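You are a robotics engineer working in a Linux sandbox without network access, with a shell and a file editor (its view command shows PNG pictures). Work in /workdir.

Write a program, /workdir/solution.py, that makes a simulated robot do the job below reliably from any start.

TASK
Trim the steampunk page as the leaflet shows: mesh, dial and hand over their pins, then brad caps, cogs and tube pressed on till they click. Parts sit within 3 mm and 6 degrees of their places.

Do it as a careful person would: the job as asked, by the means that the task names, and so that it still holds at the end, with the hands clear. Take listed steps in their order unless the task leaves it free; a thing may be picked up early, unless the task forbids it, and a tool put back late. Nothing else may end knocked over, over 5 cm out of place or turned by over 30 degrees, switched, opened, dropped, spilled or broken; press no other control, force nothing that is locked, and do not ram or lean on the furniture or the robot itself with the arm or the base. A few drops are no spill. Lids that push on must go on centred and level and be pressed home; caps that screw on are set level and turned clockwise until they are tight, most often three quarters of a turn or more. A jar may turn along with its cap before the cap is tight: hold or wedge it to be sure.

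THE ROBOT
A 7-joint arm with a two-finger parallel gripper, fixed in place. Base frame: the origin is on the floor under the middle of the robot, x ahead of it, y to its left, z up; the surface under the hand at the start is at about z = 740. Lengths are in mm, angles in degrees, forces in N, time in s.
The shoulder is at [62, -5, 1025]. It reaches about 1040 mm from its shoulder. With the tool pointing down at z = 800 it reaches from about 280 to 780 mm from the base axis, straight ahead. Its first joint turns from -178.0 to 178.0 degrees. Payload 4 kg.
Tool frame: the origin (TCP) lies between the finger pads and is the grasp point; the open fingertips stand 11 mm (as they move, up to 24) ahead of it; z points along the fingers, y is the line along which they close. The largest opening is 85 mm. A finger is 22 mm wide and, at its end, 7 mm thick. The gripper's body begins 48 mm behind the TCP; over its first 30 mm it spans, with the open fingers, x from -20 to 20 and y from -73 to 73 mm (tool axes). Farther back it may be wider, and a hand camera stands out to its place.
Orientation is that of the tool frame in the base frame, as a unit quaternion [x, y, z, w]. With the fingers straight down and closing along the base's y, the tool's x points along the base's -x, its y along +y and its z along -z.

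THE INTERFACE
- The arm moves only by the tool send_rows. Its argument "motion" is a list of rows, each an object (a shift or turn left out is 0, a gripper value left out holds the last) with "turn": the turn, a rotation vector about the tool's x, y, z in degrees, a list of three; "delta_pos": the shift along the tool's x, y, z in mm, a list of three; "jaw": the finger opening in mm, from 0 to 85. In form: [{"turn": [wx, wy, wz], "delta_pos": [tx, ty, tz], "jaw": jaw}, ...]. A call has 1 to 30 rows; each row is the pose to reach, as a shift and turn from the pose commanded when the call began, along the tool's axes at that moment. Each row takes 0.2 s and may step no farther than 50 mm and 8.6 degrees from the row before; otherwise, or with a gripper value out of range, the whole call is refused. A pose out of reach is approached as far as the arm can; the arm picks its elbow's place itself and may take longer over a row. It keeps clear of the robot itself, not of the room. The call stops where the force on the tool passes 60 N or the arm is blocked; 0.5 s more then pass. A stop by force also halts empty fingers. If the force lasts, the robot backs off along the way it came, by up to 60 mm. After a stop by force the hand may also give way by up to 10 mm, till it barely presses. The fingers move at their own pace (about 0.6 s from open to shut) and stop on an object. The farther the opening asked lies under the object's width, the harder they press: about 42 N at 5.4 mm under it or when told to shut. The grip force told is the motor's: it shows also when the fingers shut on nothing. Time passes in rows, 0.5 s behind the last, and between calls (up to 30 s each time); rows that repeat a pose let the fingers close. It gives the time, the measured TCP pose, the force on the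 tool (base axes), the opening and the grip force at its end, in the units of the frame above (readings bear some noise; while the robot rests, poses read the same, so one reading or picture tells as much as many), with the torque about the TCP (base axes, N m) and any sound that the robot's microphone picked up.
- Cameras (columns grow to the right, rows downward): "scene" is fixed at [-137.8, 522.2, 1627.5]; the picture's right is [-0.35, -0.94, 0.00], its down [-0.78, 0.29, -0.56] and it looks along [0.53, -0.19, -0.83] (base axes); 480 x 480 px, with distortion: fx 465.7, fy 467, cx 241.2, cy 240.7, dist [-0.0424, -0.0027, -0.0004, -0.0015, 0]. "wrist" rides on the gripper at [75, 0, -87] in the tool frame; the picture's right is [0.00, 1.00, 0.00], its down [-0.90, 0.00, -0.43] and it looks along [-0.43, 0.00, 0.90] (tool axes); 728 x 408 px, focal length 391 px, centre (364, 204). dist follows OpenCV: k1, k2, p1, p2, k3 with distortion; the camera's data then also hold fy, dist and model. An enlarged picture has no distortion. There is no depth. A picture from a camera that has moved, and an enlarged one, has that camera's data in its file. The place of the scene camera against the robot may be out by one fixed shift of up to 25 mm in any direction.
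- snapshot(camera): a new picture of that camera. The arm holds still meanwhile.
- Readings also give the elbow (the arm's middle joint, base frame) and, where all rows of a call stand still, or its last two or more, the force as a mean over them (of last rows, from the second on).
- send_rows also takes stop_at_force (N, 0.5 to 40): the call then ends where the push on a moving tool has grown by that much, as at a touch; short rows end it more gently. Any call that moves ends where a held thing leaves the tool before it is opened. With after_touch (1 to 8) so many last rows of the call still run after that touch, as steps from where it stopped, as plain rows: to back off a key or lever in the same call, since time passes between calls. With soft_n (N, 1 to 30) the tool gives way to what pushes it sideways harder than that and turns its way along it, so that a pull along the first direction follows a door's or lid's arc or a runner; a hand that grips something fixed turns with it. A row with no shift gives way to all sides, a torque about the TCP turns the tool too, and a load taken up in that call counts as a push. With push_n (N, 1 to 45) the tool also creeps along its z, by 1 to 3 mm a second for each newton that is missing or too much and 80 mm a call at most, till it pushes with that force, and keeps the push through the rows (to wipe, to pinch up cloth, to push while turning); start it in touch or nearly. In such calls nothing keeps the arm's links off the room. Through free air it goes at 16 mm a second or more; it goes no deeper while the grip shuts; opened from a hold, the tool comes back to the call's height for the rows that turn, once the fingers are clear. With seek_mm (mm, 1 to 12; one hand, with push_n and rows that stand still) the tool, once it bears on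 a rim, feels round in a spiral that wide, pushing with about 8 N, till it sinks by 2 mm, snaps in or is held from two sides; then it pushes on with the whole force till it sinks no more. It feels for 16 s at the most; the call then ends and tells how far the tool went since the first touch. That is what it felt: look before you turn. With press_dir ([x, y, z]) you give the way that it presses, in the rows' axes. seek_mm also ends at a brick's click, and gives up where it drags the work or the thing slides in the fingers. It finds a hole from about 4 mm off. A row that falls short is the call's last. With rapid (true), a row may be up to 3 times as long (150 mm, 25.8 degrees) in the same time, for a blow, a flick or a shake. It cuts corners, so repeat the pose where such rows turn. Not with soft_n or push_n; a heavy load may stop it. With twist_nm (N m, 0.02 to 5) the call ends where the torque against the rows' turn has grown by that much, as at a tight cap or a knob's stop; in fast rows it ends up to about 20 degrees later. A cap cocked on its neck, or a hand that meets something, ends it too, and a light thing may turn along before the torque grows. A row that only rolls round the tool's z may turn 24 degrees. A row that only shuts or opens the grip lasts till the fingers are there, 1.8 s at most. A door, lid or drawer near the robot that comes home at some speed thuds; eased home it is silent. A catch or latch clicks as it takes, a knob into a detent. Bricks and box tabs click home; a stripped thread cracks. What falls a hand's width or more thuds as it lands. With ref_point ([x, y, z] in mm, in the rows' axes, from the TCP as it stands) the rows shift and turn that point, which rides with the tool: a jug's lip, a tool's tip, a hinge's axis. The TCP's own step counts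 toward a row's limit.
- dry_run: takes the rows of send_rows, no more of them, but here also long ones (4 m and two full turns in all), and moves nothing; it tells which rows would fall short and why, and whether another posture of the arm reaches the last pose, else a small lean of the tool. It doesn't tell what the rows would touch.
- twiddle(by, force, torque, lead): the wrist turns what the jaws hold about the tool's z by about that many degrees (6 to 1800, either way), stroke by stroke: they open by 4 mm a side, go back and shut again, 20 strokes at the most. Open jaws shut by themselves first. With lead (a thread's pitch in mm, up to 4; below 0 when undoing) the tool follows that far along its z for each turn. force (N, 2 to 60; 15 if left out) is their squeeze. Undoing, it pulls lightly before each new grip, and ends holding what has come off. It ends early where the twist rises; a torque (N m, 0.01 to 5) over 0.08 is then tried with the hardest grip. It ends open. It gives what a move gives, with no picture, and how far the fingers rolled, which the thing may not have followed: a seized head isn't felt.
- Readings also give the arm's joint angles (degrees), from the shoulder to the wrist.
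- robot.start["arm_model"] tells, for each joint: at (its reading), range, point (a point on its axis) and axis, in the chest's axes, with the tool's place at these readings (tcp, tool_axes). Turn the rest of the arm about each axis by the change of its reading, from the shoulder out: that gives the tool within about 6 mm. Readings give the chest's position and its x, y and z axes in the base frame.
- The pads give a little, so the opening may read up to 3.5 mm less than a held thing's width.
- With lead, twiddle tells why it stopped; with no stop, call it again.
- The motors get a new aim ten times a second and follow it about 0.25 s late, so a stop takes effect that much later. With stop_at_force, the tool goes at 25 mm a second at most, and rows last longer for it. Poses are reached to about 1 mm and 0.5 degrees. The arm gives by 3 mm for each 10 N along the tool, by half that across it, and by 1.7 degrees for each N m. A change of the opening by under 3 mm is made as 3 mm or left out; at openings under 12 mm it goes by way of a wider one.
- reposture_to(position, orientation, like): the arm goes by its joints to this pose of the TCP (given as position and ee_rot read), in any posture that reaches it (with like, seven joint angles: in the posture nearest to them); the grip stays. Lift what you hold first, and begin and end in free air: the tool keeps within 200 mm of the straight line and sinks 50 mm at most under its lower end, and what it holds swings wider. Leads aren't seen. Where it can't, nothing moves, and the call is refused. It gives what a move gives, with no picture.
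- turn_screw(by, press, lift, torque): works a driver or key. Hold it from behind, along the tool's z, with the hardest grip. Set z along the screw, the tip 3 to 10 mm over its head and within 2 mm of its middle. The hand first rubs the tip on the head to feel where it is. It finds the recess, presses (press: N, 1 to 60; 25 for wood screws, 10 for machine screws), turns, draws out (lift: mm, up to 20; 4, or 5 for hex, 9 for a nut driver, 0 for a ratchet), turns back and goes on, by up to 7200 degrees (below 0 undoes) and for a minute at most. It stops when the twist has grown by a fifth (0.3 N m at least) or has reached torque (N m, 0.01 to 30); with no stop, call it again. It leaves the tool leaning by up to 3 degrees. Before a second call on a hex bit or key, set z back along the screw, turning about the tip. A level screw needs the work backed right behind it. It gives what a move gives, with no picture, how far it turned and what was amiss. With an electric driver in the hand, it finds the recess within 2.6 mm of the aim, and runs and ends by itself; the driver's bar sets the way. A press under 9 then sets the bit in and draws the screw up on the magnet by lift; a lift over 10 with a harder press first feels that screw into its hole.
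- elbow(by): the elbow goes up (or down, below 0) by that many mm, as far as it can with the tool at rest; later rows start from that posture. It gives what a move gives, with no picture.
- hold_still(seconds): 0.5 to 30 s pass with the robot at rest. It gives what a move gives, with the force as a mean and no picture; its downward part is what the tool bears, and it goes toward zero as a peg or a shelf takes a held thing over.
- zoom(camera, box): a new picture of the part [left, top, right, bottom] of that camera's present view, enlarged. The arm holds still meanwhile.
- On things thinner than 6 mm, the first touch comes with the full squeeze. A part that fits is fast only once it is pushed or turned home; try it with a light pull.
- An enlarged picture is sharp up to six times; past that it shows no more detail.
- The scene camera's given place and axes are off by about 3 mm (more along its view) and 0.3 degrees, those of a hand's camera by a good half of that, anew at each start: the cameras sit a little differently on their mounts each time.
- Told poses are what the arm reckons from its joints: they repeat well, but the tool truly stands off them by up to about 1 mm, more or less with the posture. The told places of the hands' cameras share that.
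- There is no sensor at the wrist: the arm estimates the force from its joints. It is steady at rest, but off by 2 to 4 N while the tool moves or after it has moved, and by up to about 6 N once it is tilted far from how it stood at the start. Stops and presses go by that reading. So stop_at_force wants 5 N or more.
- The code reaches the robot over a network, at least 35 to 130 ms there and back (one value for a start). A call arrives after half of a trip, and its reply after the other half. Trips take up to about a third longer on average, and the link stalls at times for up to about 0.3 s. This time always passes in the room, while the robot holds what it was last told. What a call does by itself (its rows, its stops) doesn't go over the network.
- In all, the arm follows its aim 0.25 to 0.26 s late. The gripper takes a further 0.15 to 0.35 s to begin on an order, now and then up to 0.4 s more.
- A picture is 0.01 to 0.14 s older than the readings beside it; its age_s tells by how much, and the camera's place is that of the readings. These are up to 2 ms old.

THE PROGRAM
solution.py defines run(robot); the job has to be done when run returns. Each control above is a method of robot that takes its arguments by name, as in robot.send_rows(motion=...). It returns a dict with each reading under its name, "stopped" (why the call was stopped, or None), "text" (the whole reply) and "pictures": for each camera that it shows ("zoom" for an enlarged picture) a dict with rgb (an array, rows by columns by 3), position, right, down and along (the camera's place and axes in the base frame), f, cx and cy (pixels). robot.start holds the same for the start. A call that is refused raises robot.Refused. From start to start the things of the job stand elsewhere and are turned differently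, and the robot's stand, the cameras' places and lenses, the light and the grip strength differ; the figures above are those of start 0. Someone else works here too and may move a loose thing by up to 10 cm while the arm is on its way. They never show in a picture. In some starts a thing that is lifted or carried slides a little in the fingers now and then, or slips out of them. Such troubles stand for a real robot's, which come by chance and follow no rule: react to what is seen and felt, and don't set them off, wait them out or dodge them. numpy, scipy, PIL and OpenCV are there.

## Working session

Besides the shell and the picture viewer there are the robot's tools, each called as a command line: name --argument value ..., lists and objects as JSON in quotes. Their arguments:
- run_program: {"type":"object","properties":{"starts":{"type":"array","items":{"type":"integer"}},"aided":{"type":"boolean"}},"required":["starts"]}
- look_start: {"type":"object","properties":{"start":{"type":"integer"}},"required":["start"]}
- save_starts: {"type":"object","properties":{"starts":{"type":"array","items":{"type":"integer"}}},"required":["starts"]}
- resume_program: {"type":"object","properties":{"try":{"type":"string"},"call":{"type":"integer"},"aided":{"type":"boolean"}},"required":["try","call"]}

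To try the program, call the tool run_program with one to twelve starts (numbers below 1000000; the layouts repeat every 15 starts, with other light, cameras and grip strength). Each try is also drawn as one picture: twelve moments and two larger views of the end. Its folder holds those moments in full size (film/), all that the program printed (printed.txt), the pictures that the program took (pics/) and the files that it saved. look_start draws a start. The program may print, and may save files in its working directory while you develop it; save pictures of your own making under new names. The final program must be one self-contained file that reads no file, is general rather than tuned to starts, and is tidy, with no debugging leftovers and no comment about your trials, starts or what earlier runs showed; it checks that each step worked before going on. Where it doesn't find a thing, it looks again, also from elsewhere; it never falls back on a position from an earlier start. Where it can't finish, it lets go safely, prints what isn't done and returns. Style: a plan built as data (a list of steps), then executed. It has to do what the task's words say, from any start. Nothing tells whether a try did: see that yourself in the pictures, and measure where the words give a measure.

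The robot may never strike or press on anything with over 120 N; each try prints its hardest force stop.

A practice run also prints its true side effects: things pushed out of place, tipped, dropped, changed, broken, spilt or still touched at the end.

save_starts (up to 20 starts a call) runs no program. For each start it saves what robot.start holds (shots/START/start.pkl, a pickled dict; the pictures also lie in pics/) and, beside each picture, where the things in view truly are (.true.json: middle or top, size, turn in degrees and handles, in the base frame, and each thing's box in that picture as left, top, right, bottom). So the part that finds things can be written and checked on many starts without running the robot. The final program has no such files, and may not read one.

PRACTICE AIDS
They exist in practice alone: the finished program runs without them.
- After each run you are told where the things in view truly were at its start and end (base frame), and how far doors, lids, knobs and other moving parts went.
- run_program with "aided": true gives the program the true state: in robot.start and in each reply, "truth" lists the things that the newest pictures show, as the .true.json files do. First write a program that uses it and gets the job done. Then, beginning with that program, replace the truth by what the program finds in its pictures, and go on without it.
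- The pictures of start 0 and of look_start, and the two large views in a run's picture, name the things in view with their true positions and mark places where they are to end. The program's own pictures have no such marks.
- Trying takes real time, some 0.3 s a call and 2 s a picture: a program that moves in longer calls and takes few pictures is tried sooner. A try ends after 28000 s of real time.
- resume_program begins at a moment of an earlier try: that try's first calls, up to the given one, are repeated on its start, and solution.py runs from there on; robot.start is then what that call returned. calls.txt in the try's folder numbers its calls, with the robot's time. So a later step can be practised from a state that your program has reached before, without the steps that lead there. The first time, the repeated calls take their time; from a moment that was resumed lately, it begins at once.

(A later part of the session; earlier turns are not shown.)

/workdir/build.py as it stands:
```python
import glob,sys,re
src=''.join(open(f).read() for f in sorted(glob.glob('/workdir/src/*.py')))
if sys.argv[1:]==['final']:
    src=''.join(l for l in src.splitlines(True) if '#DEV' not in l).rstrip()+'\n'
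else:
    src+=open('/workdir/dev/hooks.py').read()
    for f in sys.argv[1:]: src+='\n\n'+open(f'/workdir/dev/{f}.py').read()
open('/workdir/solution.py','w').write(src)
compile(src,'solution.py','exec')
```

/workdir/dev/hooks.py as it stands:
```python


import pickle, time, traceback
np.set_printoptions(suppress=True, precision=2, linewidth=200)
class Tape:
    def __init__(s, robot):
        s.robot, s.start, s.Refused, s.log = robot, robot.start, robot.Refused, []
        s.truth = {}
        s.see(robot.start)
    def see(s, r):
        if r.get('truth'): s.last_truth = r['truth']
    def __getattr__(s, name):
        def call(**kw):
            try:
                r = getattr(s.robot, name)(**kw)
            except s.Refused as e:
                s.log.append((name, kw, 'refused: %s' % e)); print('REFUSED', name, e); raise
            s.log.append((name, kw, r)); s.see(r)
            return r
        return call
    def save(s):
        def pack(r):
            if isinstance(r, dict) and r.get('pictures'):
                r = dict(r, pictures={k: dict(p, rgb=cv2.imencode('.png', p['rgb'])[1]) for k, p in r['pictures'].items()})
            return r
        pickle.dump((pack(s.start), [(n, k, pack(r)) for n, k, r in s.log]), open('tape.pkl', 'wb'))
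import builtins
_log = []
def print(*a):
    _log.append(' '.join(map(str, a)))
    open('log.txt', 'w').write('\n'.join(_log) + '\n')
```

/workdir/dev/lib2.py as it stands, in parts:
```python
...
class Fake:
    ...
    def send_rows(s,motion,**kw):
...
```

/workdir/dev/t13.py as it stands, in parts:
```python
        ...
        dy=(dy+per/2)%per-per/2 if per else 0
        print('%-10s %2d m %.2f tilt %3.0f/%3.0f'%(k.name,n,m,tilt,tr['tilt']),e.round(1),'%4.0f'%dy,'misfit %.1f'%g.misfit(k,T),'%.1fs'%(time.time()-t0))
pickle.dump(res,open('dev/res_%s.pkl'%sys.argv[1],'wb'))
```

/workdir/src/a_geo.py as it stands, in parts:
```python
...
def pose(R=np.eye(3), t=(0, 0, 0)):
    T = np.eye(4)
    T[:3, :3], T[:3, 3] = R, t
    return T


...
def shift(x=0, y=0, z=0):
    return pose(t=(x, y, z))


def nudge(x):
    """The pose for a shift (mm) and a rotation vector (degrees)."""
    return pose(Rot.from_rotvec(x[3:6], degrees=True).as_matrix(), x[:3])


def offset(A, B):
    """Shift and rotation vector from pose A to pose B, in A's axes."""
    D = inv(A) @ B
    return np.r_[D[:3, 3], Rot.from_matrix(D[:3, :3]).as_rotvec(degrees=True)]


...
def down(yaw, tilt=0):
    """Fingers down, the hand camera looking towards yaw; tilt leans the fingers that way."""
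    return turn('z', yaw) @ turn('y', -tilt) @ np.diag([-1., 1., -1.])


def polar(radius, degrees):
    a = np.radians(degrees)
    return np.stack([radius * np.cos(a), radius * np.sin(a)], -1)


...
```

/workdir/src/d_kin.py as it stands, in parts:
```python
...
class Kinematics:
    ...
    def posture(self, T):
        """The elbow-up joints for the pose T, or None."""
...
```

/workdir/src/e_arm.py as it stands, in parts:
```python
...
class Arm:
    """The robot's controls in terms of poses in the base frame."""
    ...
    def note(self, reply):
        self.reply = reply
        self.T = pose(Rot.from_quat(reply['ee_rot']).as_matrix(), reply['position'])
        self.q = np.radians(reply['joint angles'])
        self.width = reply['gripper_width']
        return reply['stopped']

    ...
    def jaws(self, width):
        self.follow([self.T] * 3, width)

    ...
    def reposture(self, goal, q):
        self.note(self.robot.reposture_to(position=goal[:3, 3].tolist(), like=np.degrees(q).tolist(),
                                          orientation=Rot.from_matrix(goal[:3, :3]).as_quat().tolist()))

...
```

```bash
cd /workdir; kill -- -$(cat /tmp/bash_jobs.1000/3b6ab69d48e3/pid); sleep 2; free -m; sed -i "s/^pickle.dump(res/pickle.dump(res/; s/'%.1fs'%(time.time()-t0))/'%.1fs'%(time.time()-t0),flush=True); [v.blurs.clear() for v in vs]/" dev/t13.py; export OMP_NUM_THREADS=1 OPENBLAS_NUM_THREADS=1; (timeout 500 python dev/t13.py 0 > /tmp/a0 2>&1 & timeout 500 python dev/t13.py 1 > /tmp/a1 2>&1; wait); cat /tmp/a0 /tmp/a1 | sort -k1,1 -s | cut -c1-90
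```

```text
               total        used        free      shared  buff/cache   available
Mem:            3984         350        3733          13          48        3634
Swap:              0           0           0
cap        11 m 0.88 tilt   0/  0 [-0.3 -0.7  0.1]    0 misfit 0.0 0.4s
cap        11 m 0.88 tilt   0/  0 [ 0.1 -0.2  0.2]    0 misfit 0.0 0.3s
cap        11 m 0.49 tilt  93/ 87 [-2.1  0.6 -0.7]    0 misfit 0.8 0.3s
cap         5 m 0.89 tilt   0/  0 [-0.   1.   0.1]    0 misfit 0.0 0.3s
cap         5 m 0.91 tilt   0/  0 [0.4 1.1 0.1]    0 misfit 0.0 0.3s
cap         5 m 0.84 tilt   0/  0 [0.3 0.8 0.1]    0 misfit 0.0 0.3s
cap        15 m 0.78 tilt   2/  0 [ 0.7 -0.3 -1.1]    0 misfit 0.3 0.3s
cap        15 m 0.82 tilt   1/  0 [ 0.7 -0.  -0.4]    0 misfit 0.4 0.3s
cap        15 m 0.88 tilt   0/  0 [ 1.2 -0.7 -0.8]    0 misfit 0.0 0.3s
cap        17 m 0.89 tilt   0/  0 [0.2 0.2 0.1]    0 misfit 0.0 0.3s
cap        17 m 0.89 tilt   0/  0 [-0.4  0.4  0. ]    0 misfit 0.0 0.3s
cap        17 m 0.90 tilt   0/  0 [-0.3  0.3  0. ]    0 misfit 0.0 0.3s
cap        19 m 0.78 tilt   0/  0 [ 0.1 -0.2 -0.6]    0 misfit 0.0 0.4s
cap        19 m 0.72 tilt   1/  0 [-0.6  0.2 -0.9]    0 misfit 0.3 0.4s
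cap        19 m 0.74 tilt   0/  0 [ 0.7  0.4 -0.9]    0 misfit 0.0 0.4s
cap        22 m 0.85 tilt   0/  0 [-0.3 -0.6  0.2]    0 misfit 0.0 0.4s
cap        22 m 0.91 tilt   0/  0 [ 0.  -0.4  0.2]    0 misfit 0.0 0.4s
cap        22 m 0.89 tilt   0/  0 [ 0.5 -0.2  0.2]    0 misfit 0.0 0.4s
cap        25 m 0.86 tilt   0/  0 [-0.6 -0.4 -0.2]    0 misfit 0.0 0.3s
cap        25 m 0.87 tilt   0/  0 [-0.5 -0.3 -0.1]    0 misfit 0.0 0.4s
cap        25 m 0.81 tilt   0/  0 [-0.5 -0.3 -0.5]    0 misfit 0.4 0.3s
cap        28 m 0.72 tilt   2/  0 [-0.7 -0.2  0.3]    0 misfit 0.3 0.3s
cap        28 m 0.92 tilt   0/  0 [-1.4 -0.3 -0.3]    0 misfit 0.0 0.3s
cap        28 m 0.83 tilt   0/  0 [-1.5 -0.3 -0.3]    0 misfit 0.0 0.3s
cap        14 m 0.72 tilt   0/  0 [ 0.2 -0.5 -0.2]    0 misfit 0.3 0.3s
cap        14 m 0.88 tilt   0/  0 [ 0.1 -0.5  0.1]    0 misfit 0.0 0.3s
cap        14 m 0.81 tilt   0/  0 [-0.2 -0.6  0.1]    0 misfit 0.0 0.3s
cap         9 m 0.90 tilt   0/  0 [-0.4  0.7  0.2]    0 misfit 0.0 0.3s
cap         9 m 0.87 tilt   0/  0 [-0.   0.8 -0.3]    0 misfit 0.0 0.3s
cap         9 m 0.81 tilt   1/  0 [-0.4  1.1 -0. ]    0 misfit 0.4 0.3s
cap        16 m 0.89 tilt   0/  0 [ 0.8  0.5 -0.4]    0 misfit 0.0 0.3s
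cap        16 m 0.77 tilt   1/  0 [0.3 0.1 0.1]    0 misfit 0.3 0.3s
cap        16 m 0.89 tilt   0/  0 [ 0.6 -0.1 -0.3]    0 misfit 0.0 0.3s
cap        18 m 0.96 tilt   0/  0 [0.1 0.2 0. ]    0 misfit 0.0 0.4s
cap        18 m 0.91 tilt   0/  0 [-0.5  0.8 -0. ]    0 misfit 0.0 0.4s
cap        18 m 0.83 tilt   2/  0 [-0.6  0.1  0.4]    0 misfit 0.3 0.4s
cap        21 m 0.87 tilt   0/  0 [-0.2  0.1  0.8]    0 misfit 0.6 0.3s
cap        21 m 0.67 tilt   0/  0 [-0.   0.3  0.1]    0 misfit 0.0 0.4s
cap        21 m 0.86 tilt   1/  0 [-0.1 -0.3  0.5]    0 misfit 0.4 0.4s
cap        23 m 0.73 tilt   0/  0 [ 0.8 -0.   0.1]    0 misfit 0.0 0.4s
cap        23 m 0.92 tilt   0/  0 [0.  0.6 0.2]    0 misfit 0.0 0.4s
cap        23 m 0.77 tilt   0/  0 [ 0.2 -0.1 -0.2]    0 misfit 0.5 0.3s
cap        27 m 0.94 tilt   0/  0 [-0.1  0.1 -0.4]    0 misfit 0.0 0.4s
cap        27 m 0.92 tilt   0/  0 [ 0.2 -0.1 -0.3]    0 misfit 0.0 0.3s
cap        27 m 0.83 tilt   0/  0 [ 0.5 -0.3 -0.4]    0 misfit 0.0 0.3s
dial       11 m 0.86 tilt   0/  0 [0.3 0.1 0.3]    0 misfit 0.0 3.6s
dial        5 m 0.86 tilt   0/  0 [-0.1  0.5  0.2]   -0 misfit 0.0 3.3s
dial       15 m 0.83 tilt  15/ 15 [ 0.4 -0.3 -0.3]    0 misfit 0.0 2.8s
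dial       17 m 0.94 tilt   0/  0 [ 0.3  0.3 -0.2]   -0 misfit 0.0 4.1s
dial       19 m 0.82 tilt  17/ 17 [ 0.5 -0.2 -0.5]    0 misfit 0.0 4.0s
dial       22 m 0.88 tilt  12/ 12 [-0.3 -0.4  0.4]   -0 misfit 0.0 4.0s
dial       25 m 0.88 tilt  19/ 19 [-0.5 -0.6 -0.2]   -0 misfit 0.2 3.4s
dial       28 m 0.79 tilt   0/  0 [-0.9 -0.1  0.1]   -0 misfit 0.5 3.4s
dial       14 m 0.88 tilt   0/  0 [-0.5 -0.4 -0.1]    0 misfit 0.0 3.8s
dial        9 m 0.90 tilt   0/  0 [-0.1  1.  -0.5]    0 misfit 0.0 3.2s
dial       16 m 0.86 tilt   0/  0 [ 0.6  0.3 -0.3]   -0 misfit 0.0 3.1s
dial       18 m 0.84 tilt  15/ 15 [-0.5  0.9  0.4]   -0 misfit 0.0 3.9s
dial       21 m 0.87 tilt   0/  0 [-0.5 -0.   0.7]    0 misfit 0.8 4.3s
dial       23 m 0.91 tilt   0/  0 [-0.3  0.2  0.2]   -0 misfit 0.0 4.2s
dial       27 m 0.87 tilt  15/ 15 [ 1.   0.9 -0.2]    0 misfit 0.0 3.3s
hand       11 m 0.62 tilt  90/ 90 [ 0.2 -0.3 -0.8]    0 misfit 0.7 2.1s
hand        5 m 0.43 tilt  96/ 90 [-2.  -0.2  2.4]   -8 misfit 0.7 1.7s
hand       15 m 0.84 tilt   1/  0 [ 1.1 -0.2 -0. ]    0 misfit 0.4 1.8s
hand       17 m 0.93 tilt   1/  0 [-0.8  0.8  0.4]    0 misfit 0.2 2.3s
hand       19 m 0.85 tilt   2/  0 [ 0.1  0.2 -0.3]   -1 misfit 0.0 2.4s
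hand       22 m 0.93 tilt   1/  0 [-0.4 -0.2  0.3]   -0 misfit 0.1 2.3s
hand       25 m 0.99 tilt   0/  0 [-0.1 -0.5 -0.1]   -0 misfit 0.0 2.0s
hand       28 m 0.61 tilt   0/  0 [-1.1 -0.3 -0.6]    2 misfit 0.0 1.8s
hand       14 m 0.94 tilt   0/  0 [ 0.1 -0.4  0.1]   -0 misfit 0.0 2.1s
hand        9 m 0.91 tilt   1/  0 [-0.5  0.5  0. ]    0 misfit 0.1 1.9s
hand       16 m 0.80 tilt   0/  0 [ 0.7 -0.6 -0.1]   -1 misfit 0.0 1.7s
hand       18 m 0.93 tilt   0/  0 [-0.4 -0.2  0.1]   -0 misfit 0.0 2.3s
hand       21 m 0.77 tilt   1/  0 [-0.1  0.4  0.4]    1 misfit 0.5 2.3s
hand       23 m 0.80 tilt   0/  0 [ 0.4 -0.1  0.4]    1 misfit 0.0 2.2s
hand       27 m 0.84 tilt  21/ 22 [ 0.5 -0.1 -0.3]    0 misfit 0.2 2.0s
large cog  11 m 0.82 tilt  14/ 14 [ 0.6 -0.3 -0.5]   -1 misfit 0.4 1.2s
large cog   5 m 0.73 tilt   0/  0 [-0.6  1.3  0. ]   -0 misfit 0.0 1.3s
large cog  15 m 0.93 tilt   0/  0 [ 0.3  0.4 -0.8]   -0 misfit 0.0 1.2s
large cog  17 m 0.81 tilt   0/  0 [ 0.   0.2 -0.2]    0 misfit 0.3 1.4s
large cog  19 m 0.66 tilt   0/  0 [ 0.6  0.1 -0.6]    0 misfit 0.0 1.7s
large cog  22 m 0.79 tilt  18/ 18 [ 0.5 -0.5 -0.8]    1 misfit 0.7 1.4s
large cog  25 m 0.89 tilt   0/  0 [-0.1 -0.7 -0.4]    0 misfit 0.0 1.5s
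large cog  28 m 0.79 tilt  17/ 17 [-0.6 -0.4 -0.3]   -2 misfit 0.9 1.0s
large cog  14 m 0.84 tilt   0/  0 [0.1 0.4 0.1]    0 misfit 0.0 1.5s
large cog   9 m 0.76 tilt   0/  0 [-1.1 -0.2 -0.2]   -0 misfit 0.8 1.4s
large cog  16 m 0.84 tilt   0/  0 [ 0.3  0.3 -0.3]    0 misfit 0.0 1.1s
large cog  18 m 0.88 tilt   0/  0 [-0.4  0.1 -0.4]    0 misfit 0.8 1.3s
large cog  21 m 0.89 tilt   0/  0 [0.2 0.1 0.6]   -0 misfit 0.1 1.7s
large cog  23 m 0.64 tilt  13/ 13 [ 0.4  0.4 -0.6]    1 misfit 0.2 1.3s
large cog  27 m 0.83 tilt  12/ 12 [ 0.3  0.1 -0.2]   -1 misfit 0.4 1.3s
mesh       11 m 0.87 tilt   0/  0 [ 0.2 -0.3  0.1]   -0 misfit 0.0 2.0s
mesh        5 m 0.79 tilt   0/  0 [-1.1  0.8 -0.1]   -0 misfit 0.6 1.9s
mesh       15 m 0.80 tilt   0/  0 [-0.   0.5 -0.5]   -0 misfit 0.0 1.6s
mesh       17 m 0.88 tilt   0/  0 [0.  0.1 0.3]    0 misfit 0.0 1.6s
mesh       19 m 0.82 tilt   0/  0 [-0.3  0.3 -0.9]   -0 misfit 1.0 2.4s
mesh       22 m 0.83 tilt   0/  0 [ 0.1 -0.1  0.2]   -0 misfit 0.0 2.4s
mesh       25 m 0.90 tilt   0/  0 [-0.1 -0.5 -0.2]   -0 misfit 0.0 2.1s
mesh       28 m 0.82 tilt   0/  0 [-0.8 -0.4 -0.5]    0 misfit 0.7 1.6s
mesh       14 m 0.71 tilt   1/  0 [ 0.1 -0.5 -0.7]    0 misfit 1.3 1.9s
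mesh        9 m 0.81 tilt   0/  0 [-1.1  0.5 -0.7]   -0 misfit 1.3 1.7s
mesh       16 m 0.79 tilt   0/  0 [ 0.8  0.3 -1. ]    0 misfit 1.0 1.7s
mesh       18 m 0.84 tilt   0/  0 [-0.8  0.6 -0.2]    0 misfit 0.8 1.8s
mesh       21 m 0.83 tilt   0/  0 [ 0.   0.1 -0.4]    0 misfit 1.0 2.4s
mesh       23 m 0.87 tilt   0/  0 [-0.4  1.   0.3]    0 misfit 0.0 2.2s
mesh       27 m 0.82 tilt   0/  0 [ 0.4  0.1 -0.3]    0 misfit 0.6 2.0s
middle cog 11 m 0.92 tilt   0/  0 [-0.1 -0.5 -0.2]    0 misfit 0.0 2.9s
middle cog  5 m 0.77 tilt  19/ 19 [-0.8  1.  -0.4]    0 misfit 0.4 2.2s
middle cog 15 m 0.87 tilt   0/  0 [ 0.1 -0.2 -0.8]    0 misfit 0.0 2.5s
middle cog 17 m 0.85 tilt  17/ 17 [ 0.4 -0.1 -0.1]   -0 misfit 0.7 2.1s
middle cog 19 m 0.63 tilt   0/  0 [-0.2  0.6 -0.1]   -0 misfit 0.0 3.2s
middle cog 22 m 0.92 tilt   0/  0 [ 0.4 -0.2  0.1]    0 misfit 0.0 3.1s
middle cog 25 m 0.91 tilt   0/  0 [-0.  -0.4 -0.4]    0 misfit 0.0 2.9s
middle cog 28 m 0.84 tilt   0/  0 [-0.3  0.2 -0.4]    1 misfit 0.4 2.3s
middle cog 14 m 0.76 tilt  15/ 15 [-0.1 -0.4 -0.4]    0 misfit 0.4 2.4s
middle cog  9 m 0.83 tilt   0/  0 [-1.4  0.7 -0.3]    0 misfit 1.0 2.8s
middle cog 16 m 0.77 tilt   0/  0 [-0.1  0.7 -0.4]    0 misfit 0.0 2.6s
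middle cog 18 m 0.93 tilt   0/  0 [-0.1  0.3  0.2]    0 misfit 0.0 2.4s
middle cog 21 m 0.86 tilt   0/  0 [-0.4 -0.5  0.1]    0 misfit 0.6 3.4s
middle cog 23 m 0.85 tilt   0/  0 [ 0.1 -0.2 -0.4]    1 misfit 0.5 3.2s
middle cog 27 m 0.86 tilt   0/  0 [-0.3 -0.2  0.1]    0 misfit 0.0 2.7s
small cog  11 m 0.61 tilt  23/ 23 [ 0.6 -0.2 -0.2]    3 misfit 0.0 0.4s
small cog   5 m 0.60 tilt  28/ 29 [-0.8  0.6  0.4]   -1 misfit 0.0 0.4s
small cog  15 m 0.76 tilt   0/  0 [ 0.   0.5 -0.9]   -0 misfit 0.0 0.4s
small cog  17 m 0.75 tilt   0/  0 [-0.2  0.4 -0.2]    1 misfit 0.3 0.4s
small cog  19 m 0.61 tilt   0/  0 [ 0.1  0.5 -0.5]   -1 misfit 0.0 0.6s
small cog  22 m 0.66 tilt   0/  0 [ 0.1  0.1 -0. ]    0 misfit 0.0 0.5s
small cog  25 m 0.78 tilt   0/  0 [-0.4 -0.2 -0.4]   -0 misfit 0.0 0.5s
small cog  28 m 0.64 tilt   0/  0 [-0.6 -0.4 -0. ]    1 misfit 0.0 0.4s
small cog  14 m 0.57 tilt   0/  0 [-0.3  0.2  0.1]    0 misfit 0.0 0.5s
small cog   9 m 0.48 tilt  39/ 41 [-0.6  1.5 -1.4]  -11 misfit 1.8 0.4s
small cog  16 m 0.49 tilt  24/ 26 [ 0.3  0.6 -0.4]   -1 misfit 0.1 0.3s
small cog  18 m 0.69 tilt  29/ 29 [-0.5  0.5 -0.5]   -2 misfit 0.5 0.3s
small cog  21 m 0.66 tilt  22/ 23 [-0.6 -0.6 -0.8]    2 misfit 1.1 0.4s
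small cog  23 m 0.65 tilt  24/ 24 [-0.3  0.5 -0.2]    1 misfit 0.1 0.4s
small cog  27 m 0.73 tilt   0/  0 [ 0.5  0.2 -0.1]    0 misfit 0.0 0.4s
tube       11 m 0.83 tilt   0/ 11 [ 0.3 -0.5 -0.1]   -0 misfit 0.4 1.5s
tube        5 m 0.78 tilt   0/  0 [-0.9  1.   0. ]    0 misfit 0.1 1.5s
tube       15 m 0.68 tilt   0/ 11 [-0.2 -0.1 -1.4]    0 misfit 0.4 1.3s
tube       17 m 0.81 tilt   0/ 87 [ 0.  -0.1 -0.3]    0 misfit 0.3 1.3s
tube       19 m 0.79 tilt   0/ 11 [-0.5  0.7 -0.8]   -0 misfit 0.5 1.6s
tube       22 m 0.65 tilt   0/  0 [ 0.2  0.1 -0.4]   -1 misfit 0.2 1.7s
tube       25 m 0.81 tilt   0/  0 [-0.2 -0.5 -0.5]    0 misfit 0.2 1.5s
tube       28 m 0.76 tilt   0/ 34 [-0.4 -0.1 -0.4]   -0 misfit 0.1 1.3s
tube       14 m 0.57 tilt  11/ 89 [-0.1 -0.1 -0.7]    0 misfit 0.6 1.5s
tube        9 m 0.79 tilt   0/ 95 [-1.1  0.4 -0.2]    0 misfit 0.3 1.4s
tube       16 m 0.66 tilt   0/  0 [ 1.1  0.2 -0.4]   -0 misfit 0.0 1.4s
tube       18 m 0.82 tilt   9/ 15 [-1.   0.2  0.6]    0 misfit 0.0 1.3s
tube       21 m 0.76 tilt   1/  0 [-0.1 -0.3  0.2]   -0 misfit 0.2 1.7s
tube       23 m 0.75 tilt  16/ 39 [0.  0.5 0.6]   -0 misfit 0.2 1.7s
tube       27 m 0.73 tilt  11/ 19 [-0.3  0.3  0.6]   -1 misfit 0.2 1.5s
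```

```bash
cd /workdir; cat > dev/exp1.py <<'E'
def run(robot):
    robot = Tape(robot)
    try:
        arm = Arm(robot)
        print(robot.start.keys())
        goal = pose(down(200), (380, 380, 830)); arm.reposture(goal, arm.kin.posture(goal))
        print('rep', offset(goal, arm.T)); print(arm.reply['text']); print(arm.reply.keys())
        def go(name, rows, **kw):
            T = arm.T; t = arm.reply['t']
            arm.note(robot.send_rows(motion=[dict(delta_pos=list(map(float, r[:3])), turn=list(map(float, r[3:] or (0, 0, 0)))) for r in rows], **kw))
            print(name, 'asked', np.array(rows[-1], float), 'got', offset(T, arm.T), 'F', np.array(arm.reply['contact_force']), 'dt %.1f' % (arm.reply['t'] - t), list(arm.reply.get('pictures', {})))
        for i in range(3): go('zero', [(0, 0, 0)] * 2)
        for i in range(3): go('x.5', [(.5, 0, 0)] * 2)
        for i in range(3): go('y-.5', [(0, -.5, 0)] * 2)
        for i in range(3): go('x-.2', [(-.2, 0, 0)] * 2)
        for i in range(2): go('x2', [(2, 0, 0)] * 2)
        for i in range(2): go('rot', [(0, 0, 0, .5, 0, 1)] * 2)
        for i in range(3):
            go('down', [(0, 0, k) for k in range(1, 21)], stop_at_force=6)
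            go('zero', [(0, 0, 0)] * 2)
            go('up', [(0, 0, -20)] * 2)
            go('zero', [(0, 0, 0)] * 2)
        for i in range(4): go('down5', [(0, 0, k) for k in range(1, 6)], stop_at_force=6)
        for i in range(2):
            go('far', [(0, 20 * k, 0) for k in range(1, 6)])
            go('zero', [(0, 0, 0)] * 2)
            go('back', [(0, -20 * k, 0) for k in range(1, 6)] + [(0, -100, 0)] * 4)
            go('zero', [(0, 0, 0)] * 2)
        print(arm.reply['text'])
        for w in (30, 20, 18, 15, 7, 0, 20):
            t = arm.reply['t']; arm.jaws(w); print('jaw', w, arm.width, arm.reply['grasp_force'], arm.reply['t'] - t)
    except Exception:
        traceback.print_exc(); print(traceback.format_exc())
E
python build.py exp1
```

```text
(no output)
```

run_program --starts '[0]'

```text
start 0: the program ran to its end; ended at 75 s after 48 calls; force stops 0; side effects: none; picture: runs/010_start0/film.png
truly, at the start (base frame, mm): stiffened mesh patch middle [308.0, 576.0, 758.0], turned -45.0 degrees; pocket watch dial middle [688.0, 269.0, 750.0], turned -66.0 degrees; red watch hand middle [594.0, 278.0, 753.0], turned 61.0 degrees; silver brad cap middle [289.0, 280.0, 746.0], turned -18.0 degrees; silver brad cap middle [377.0, 234.0, 755.0], turned -11.0 degrees; silver brad cap middle [544.0, 173.0, 755.0], turned -108.0 degrees; large page cog middle [237.0, 491.0, 756.0], turned 62.0 degrees; middle page cog middle [182.0, 639.0, 756.0], turned 32.0 degrees; small page cog middle [153.0, 475.0, 756.0], turned 42.0 degrees; teal glitter tube middle [269.0, 714.0, 756.0], turned 140.0 degrees; mesh-printed board page middle [378.0, 414.0, 763.0], turned -45.0 degrees; page project board middle [378.0, 414.0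, 748.0], turned -45.0 degrees
truly, at the end (base frame, mm): stiffened mesh patch middle [308.0, 576.0, 758.0], turned -45.0 degrees; pocket watch dial middle [688.0, 269.0, 750.0], turned -66.0 degrees; silver brad cap middle [289.0, 280.0, 746.0], turned -18.0 degrees; silver brad cap middle [377.0, 234.0, 755.0], turned -11.0 degrees; silver brad cap middle [544.0, 173.0, 755.0], turned -108.0 degrees; large page cog middle [237.0, 491.0, 756.0], turned 62.0 degrees; middle page cog middle [182.0, 639.0, 756.0], turned 32.0 degrees; small page cog middle [153.0, 475.0, 756.0], turned 42.0 degrees; teal glitter tube middle [269.0, 714.0, 756.0], turned 140.0 degrees; mesh-printed board page middle [378.0, 414.0, 763.0], turned -45.0 degrees; page project board middle [378.0, 414.0, 748.0], turned -45.0 degrees; page leaflet middle [621.0, 597.0, 873.0], turned -53.0 degrees
```

```bash
cd /workdir; cat runs/010_start0/log.txt | cut -c1-420
```

```text
dict_keys(['stopped', 'text', 't', 'position', 'ee_rot', 'contact_force', 'wrist_torque', 'gripper_width', 'grasp_force', 'joint angles', 'elbow', 'chest position', 'chest axes', 'pictures', 'arm_model'])
rep [-0.07  0.19 -0.3   0.25 -0.07 -0.04]
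t: 9.2
position: [380.0, 379.8, 830.3]
ee_rot: [0.985, 0.174, -0.001, -0.002]
contact_force: [-0.7, -3.4, -0.3]
wrist_torque: [0.66, -0.15, 0.01]
gripper_width: 85.1
grasp_force: 0.1
joint angles: [50.1, 38.9, 0.8, 93.5, -1.1, 47.5, -28.7]
elbow: [234.1, 199.1, 1352.1]
chest position: [-0.0, 0.0, 1024.8]
chest axes: [[1.0, 0.0, 0.0], [0.0, 1.0, 0.0], [0.0, 0.0, 1.0]]
dict_keys(['stopped', 'text', 't', 'position', 'ee_rot', 'contact_force', 'wrist_torque', 'gripper_width', 'grasp_force', 'joint angles', 'elbow', 'chest position', 'chest axes', 'pictures'])
zero asked [0. 0. 0.] got [ 0.09  0.03 -0.2   0.    0.    0.  ] F [-0.6 -3.4 -0.6] dt 1.0 []
zero asked [0. 0. 0.] got [0.  0.  0.1 0.  0.  0. ] F [-0.7 -3.4 -0.5] dt 1.0 []
zero asked [0. 0. 0.] got [-0.  -0.  -0.1  0.   0.   0. ] F [-0.7 -3.5 -0.5] dt 0.9 []
x.5 asked [0.5 0.  0. ] got [0.  0.  0.1 0.  0.  0. ] F [-0.6 -3.5 -0.5] dt 1.0 []
x.5 asked [0.5 0.  0. ] got [ 0.81 -0.77  0.    0.    0.    0.  ] F [-0.2 -3.2 -1. ] dt 0.9 []
x.5 asked [0.5 0.  0. ] got [0.49 0.71 0.1  0.   0.   0.  ] F [-0.8 -3.5 -1. ] dt 0.9 []
y-.5 asked [ 0.  -0.5  0. ] got [-0.  -0.  -0.1  0.   0.   0. ] F [-0.8 -3.4 -1.1] dt 1.0 []
y-.5 asked [ 0.  -0.5  0. ] got [-0.08 -1.52  0.11  0.    0.    0.  ] F [-1.3 -3.5 -0.1] dt 1.0 []
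y-.5 asked [ 0.  -0.5  0. ] got [-0.  -0.  -0.1  0.   0.   0. ] F [-1.3 -3.4 -0.1] dt 0.9 []
x-.2 asked [-0.2  0.   0. ] got [0. 0. 0. 0. 0. 0.] F [-1.4 -3.3  0. ] dt 1.0 []
x-.2 asked [-0.2  0.   0. ] got [0. 0. 0. 0. 0. 0.] F [-1.2 -3.5 -0.1] dt 0.9 []
x-.2 asked [-0.2  0.   0. ] got [0. 0. 0. 0. 0. 0.] F [-1.3 -3.4  0. ] dt 1.0 []
x2 asked [2. 0. 0.] got [ 1.39 -0.02  0.2   0.    0.    0.  ] F [-1.5 -2.7  0.4] dt 0.9 []
x2 asked [2. 0. 0.] got [ 2.28 -0.12  0.6   0.    0.    0.  ] F [-0.4 -2.3  1.9] dt 1.0 []
rot asked [0.  0.  0.  0.5 0.  1. ] got [-0.09 -0.04 -0.2   0.11  0.02  1.04] F [-2.  -2.8  0.7] dt 0.9 []
rot asked [0.  0.  0.  0.5 0.  1. ] got [ 0.03  0.22 -0.1   0.6  -0.13  1.05] F [-1.2 -2.   1.6] dt 1.0 []
down asked [ 0.  0. 20.] got [ 0.48  0.05 20.4   0.   -0.    0.  ] F [-1.8 -0.5  2.1] dt 4.5 []
zero asked [0. 0. 0.] got [-0.   -0.01 -0.3  -0.02  0.11 -0.  ] F [-1.7 -0.4  2. ] dt 1.0 []
up asked [  0.   0. -20.] got [ -0.38  -0.23 -20.1    0.    -0.     0.  ] F [ 0.  -0.5 -0.2] dt 0.9 []
zero asked [0. 0. 0.] got [ 0.    0.    0.3   0.02 -0.11  0.  ] F [ 0.1 -0.4 -0.1] dt 1.0 []
down asked [ 0.  0. 20.] got [ 0.26  0.08 19.8   0.   -0.    0.  ] F [ 0.  -3.3  2.4] dt 4.5 []
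zero asked [0. 0. 0.] got [ 0.09  0.02 -0.4  -0.02  0.11 -0.  ] F [-0.1 -3.3  2.5] dt 1.0 []
up asked [  0.   0. -20.] got [ -0.25  -0.29 -19.8    0.    -0.     0.  ] F [ 0.6 -1.   0.1] dt 0.9 []
zero asked [0. 0. 0.] got [-0.09 -0.03  0.2   0.02 -0.11  0.  ] F [ 0.4 -1.   0.2] dt 1.1 []
down asked [ 0.  0. 20.] got [ 0.29  0.3  20.    0.   -0.    0.  ] F [ 0.6 -1.1  1.6] dt 4.5 []
zero asked [0. 0. 0.] got [ 0.12 -0.07 -0.3  -0.02  0.11 -0.  ] F [ 0.6 -1.   1.6] dt 1.0 []
up asked [  0.   0. -20.] got [ -0.53  -0.08 -20.6    0.    -0.     0.  ] F [-0.7 -0.7 -0.7] dt 0.9 []
zero asked [0. 0. 0.] got [-0.03  0.1   0.4   0.02 -0.11  0.  ] F [-0.7 -0.7 -0.8] dt 1.0 []
down5 asked [0. 0. 5.] got [-0.08  0.05  5.1   0.   -0.    0.  ] F [ 1.2 -2.4  0.3] dt 1.5 []
down5 asked [0. 0. 5.] got [ 0.21 -0.16  5.8   0.   -0.    0.  ] F [-0.7 -1.3  1.8] dt 1.6 []
down5 asked [0. 0. 5.] got [-0.05 -0.05  4.6   0.   -0.    0.  ] F [ 0.5 -0.8  1.7] dt 1.5 []
down5 asked [0. 0. 5.] got [ 0.36 -0.01  5.1   0.   -0.    0.  ] F [-0.6 -0.6  0.6] dt 1.6 []
far asked [  0. 100.   0.] got [ 0.   99.97 -0.47  0.09  0.13 -0.11] F [-1.3 -1.2 -0.5] dt 1.6 []
zero asked [0. 0. 0.] got [-0.03 -0.22  0.2  -0.09 -0.13  0.11] F [-1.2 -1.1 -0.5] dt 0.9 []
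back asked [   0. -100.    0.] got [ -0.44 -99.59   0.27   0.    -0.     0.  ] F [-0.5 -1.3 -0.4] dt 2.4 []
zero asked [0. 0. 0.] got [-0.  -0.  -0.1  0.  -0.   0. ] F [-0.5 -1.3 -0.5] dt 0.9 []
far asked [  0. 100.   0.] got [ 0.44 99.91 -0.17  0.09  0.13 -0.11] F [-2.1 -2.2  1.2] dt 1.6 []
zero asked [0. 0. 0.] got [-0.16 -0.15  0.2  -0.09 -0.13  0.11] F [-2.  -1.9  1.3] dt 0.9 []
back asked [   0. -100.    0.] got [  0.06 -99.54  -0.23   0.    -0.     0.  ] F [-0.3 -1.2  0.6] dt 2.4 []
zero asked [0. 0. 0.] got [-0.    0.    0.    0.1   0.13 -0.  ] F [-0.3 -1.3  0.6] dt 0.9 []
t: 64.6
position: [384.1, 383.2, 810.0]
ee_rot: [0.988, 0.156, -0.002, -0.009]
contact_force: [-0.3, -1.3, 0.6]
mean force: [-0.3, -1.29, 0.58]
wrist_torque: [-0.01, 0.17, -0.05]
gripper_width: 85.1
grasp_force: 0.1
joint angles: [49.3, 41.2, 0.4, 93.7, -1.6, 44.8, -29.9]
elbow: [244.9, 206.9, 1341.2]
joints allow a turn about the tool's z of: [190.0, -260.0]
chest position: [-0.0, 0.0, 1024.8]
chest axes: [[1.0, 0.0, 0.0], [0.0, 1.0, 0.0], [0.0, 0.0, 1.0]]
jaw 30 30.8 0.0 1.8000000000000114
jaw 20 19.6 0.0 1.5
jaw 18 19.6 0.0 1.1999999999999886
jaw 15 14.8 0.0 1.5
jaw 7 7.3 0.0 1.6000000000000085
jaw 0 0.0 29.7 1.5
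jaw 20 19.9 0.0 1.5999999999999943
```

```bash
cd /workdir; cat > dev/exp1.py <<'E'
def run(robot):
    robot = Tape(robot)
    try:
        arm = Arm(robot); rng = np.random.default_rng(0)
        home = pose(down(200), (380, 380, 830)); arm.reposture(home, arm.kin.posture(home))
        aim = [home]
        def go(path, **kw):
            arm.note(robot.send_rows(motion=[dict(delta_pos=x[:3].tolist(), turn=x[3:].tolist()) for x in [offset(aim[0], T) for T in path]], **kw)); aim[0] = path[-1]
        res = {}
        def rec(k, goal): res.setdefault(k, []).append(offset(goal, arm.T))
        for i in range(12):
            goal = home @ nudge(rng.uniform(-1, 1, 6) * (14, 14, 10, 1, 1, 3))
            go([goal] * 2); rec('direct', goal)
            go([goal @ shift(3, 3, -3), goal, goal]); rec('jump3', goal)
            go([goal @ shift(0, 0, -8), goal, goal]); rec('jumpz', goal)
            go([goal @ shift(*(polar(r, 120 * k)), 0) for k, r in enumerate((3, 2.5, 2, 1.5, 1.2, 1, .8, .6, .3))] + [goal] * 2); rec('spiral', goal)
            for k in range(4):
                e = offset(goal, arm.T)
                if norm(e[:2]) > 0.35: go([aim[0] @ shift(*(-0.6 * e[:2]), 0)] * 2)
                rec('fb%d' % k, goal)
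            go([aim[0] @ shift(z=k) for k in range(1, 7)], stop_at_force=6); rec('desc', goal @ shift(z=6))
        for k, v in res.items(): print(k, np.mean(v, 0), np.std(v, 0), norm(np.array(v)[:, :2], axis=1))
    except Exception:
        traceback.print_exc(); print(traceback.format_exc())
E
python build.py exp1
```

```text
(no output)
```

run_program --starts '[0]' --aided true

```text
start 0: the program ran to its end; ended at 121 s after 80 calls; force stops 0; side effects: none; picture: runs/011_start0/film.png
truly, at the start (base frame, mm): stiffened mesh patch middle [308.0, 576.0, 758.0], turned -45.0 degrees; pocket watch dial middle [688.0, 269.0, 750.0], turned -66.0 degrees; red watch hand middle [594.0, 278.0, 753.0], turned 61.0 degrees; silver brad cap middle [289.0, 280.0, 746.0], turned -18.0 degrees; silver brad cap middle [377.0, 234.0, 755.0], turned -11.0 degrees; silver brad cap middle [544.0, 173.0, 755.0], turned -108.0 degrees; large page cog middle [237.0, 491.0, 756.0], turned 62.0 degrees; middle page cog middle [182.0, 639.0, 756.0], turned 32.0 degrees; small page cog middle [153.0, 475.0, 756.0], turned 42.0 degrees; teal glitter tube middle [269.0, 714.0, 756.0], turned 140.0 degrees; mesh-printed board page middle [378.0, 414.0, 763.0], turned -45.0 degrees; page project board middle [378.0, 414.0, 748.0], turned -45.0 degrees
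truly, at the end (base frame, mm): stiffened mesh patch middle [308.0, 576.0, 758.0], turned -45.0 degrees; silver brad cap middle [289.0, 280.0, 746.0], turned -18.0 degrees; silver brad cap middle [377.0, 234.0, 755.0], turned -11.0 degrees; silver brad cap middle [544.0, 173.0, 755.0], turned -108.0 degrees; large page cog middle [237.0, 491.0, 756.0], turned 62.0 degrees; middle page cog middle [182.0, 639.0, 756.0], turned 32.0 degrees; small page cog middle [153.0, 475.0, 756.0], turned 42.0 degrees; teal glitter tube middle [269.0, 714.0, 756.0], turned 140.0 degrees; mesh-printed board page middle [378.0, 414.0, 763.0], turned -45.0 degrees; page project board middle [378.0, 414.0, 748.0], turned -45.0 degrees; page leaflet middle [621.0, 597.0, 873.0], turned -53.0 degrees
```

```bash
cd /workdir; cat runs/011_start0/log.txt | cut -c1-420
```

```text
direct [-0.18 -0.26 -0.18  0.07  0.02 -0.08] [0.29 0.28 0.3  0.12 0.16 0.13] [0.59 0.37 0.67 0.75 0.1  0.4  0.46 0.27 0.41 0.68 0.58 0.43]
jump3 [-0.08  0.01  0.09  0.04 -0.   -0.1 ] [0.39 0.17 0.36 0.08 0.17 0.15] [0.62 0.7  0.34 0.18 0.36 0.24 0.7  0.46 0.47 0.31 0.02 0.19]
jumpz [-0.03 -0.    0.19  0.04 -0.   -0.1 ] [0.23 0.18 0.38 0.08 0.17 0.15] [0.42 0.21 0.34 0.22 0.25 0.29 0.36 0.35 0.44 0.24 0.08 0.17]
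spiral [-0.13  0.03  0.11  0.05 -0.   -0.1 ] [0.27 0.22 0.28 0.09 0.15 0.15] [0.53 0.43 0.34 0.02 0.48 0.51 0.26 0.45 0.21 0.29 0.22 0.36]
fb0 [ 0.06 -0.    0.07  0.06 -0.01 -0.09] [0.19 0.31 0.22 0.1  0.14 0.14] [0.61 0.43 0.34 0.02 0.64 0.29 0.26 0.35 0.21 0.29 0.22 0.36]
fb1 [ 0.05  0.19  0.07  0.06 -0.01 -0.09] [0.23 0.28 0.22 0.1  0.14 0.14] [0.55 0.43 0.34 0.02 0.26 0.29 0.26 0.67 0.21 0.29 0.22 0.79]
fb2 [ 0.03 -0.2   0.04  0.04 -0.   -0.09] [0.19 0.44 0.19 0.1  0.14 0.15] [0.94 1.22 0.34 0.02 0.26 0.29 0.26 0.4  0.21 0.29 0.22 0.41]
fb3 [-0.03  0.01  0.06  0.06 -0.01 -0.1 ] [0.2  0.25 0.2  0.1  0.14 0.15] [0.52 0.5  0.34 0.02 0.26 0.29 0.26 0.33 0.21 0.29 0.22 0.27]
desc [-0.11  0.01  0.24  0.04 -0.01 -0.1 ] [0.27 0.28 0.27 0.1  0.16 0.15] [0.32 0.43 0.6  0.22 0.19 0.35 0.21 0.41 0.39 0.47 0.31 0.69]
```

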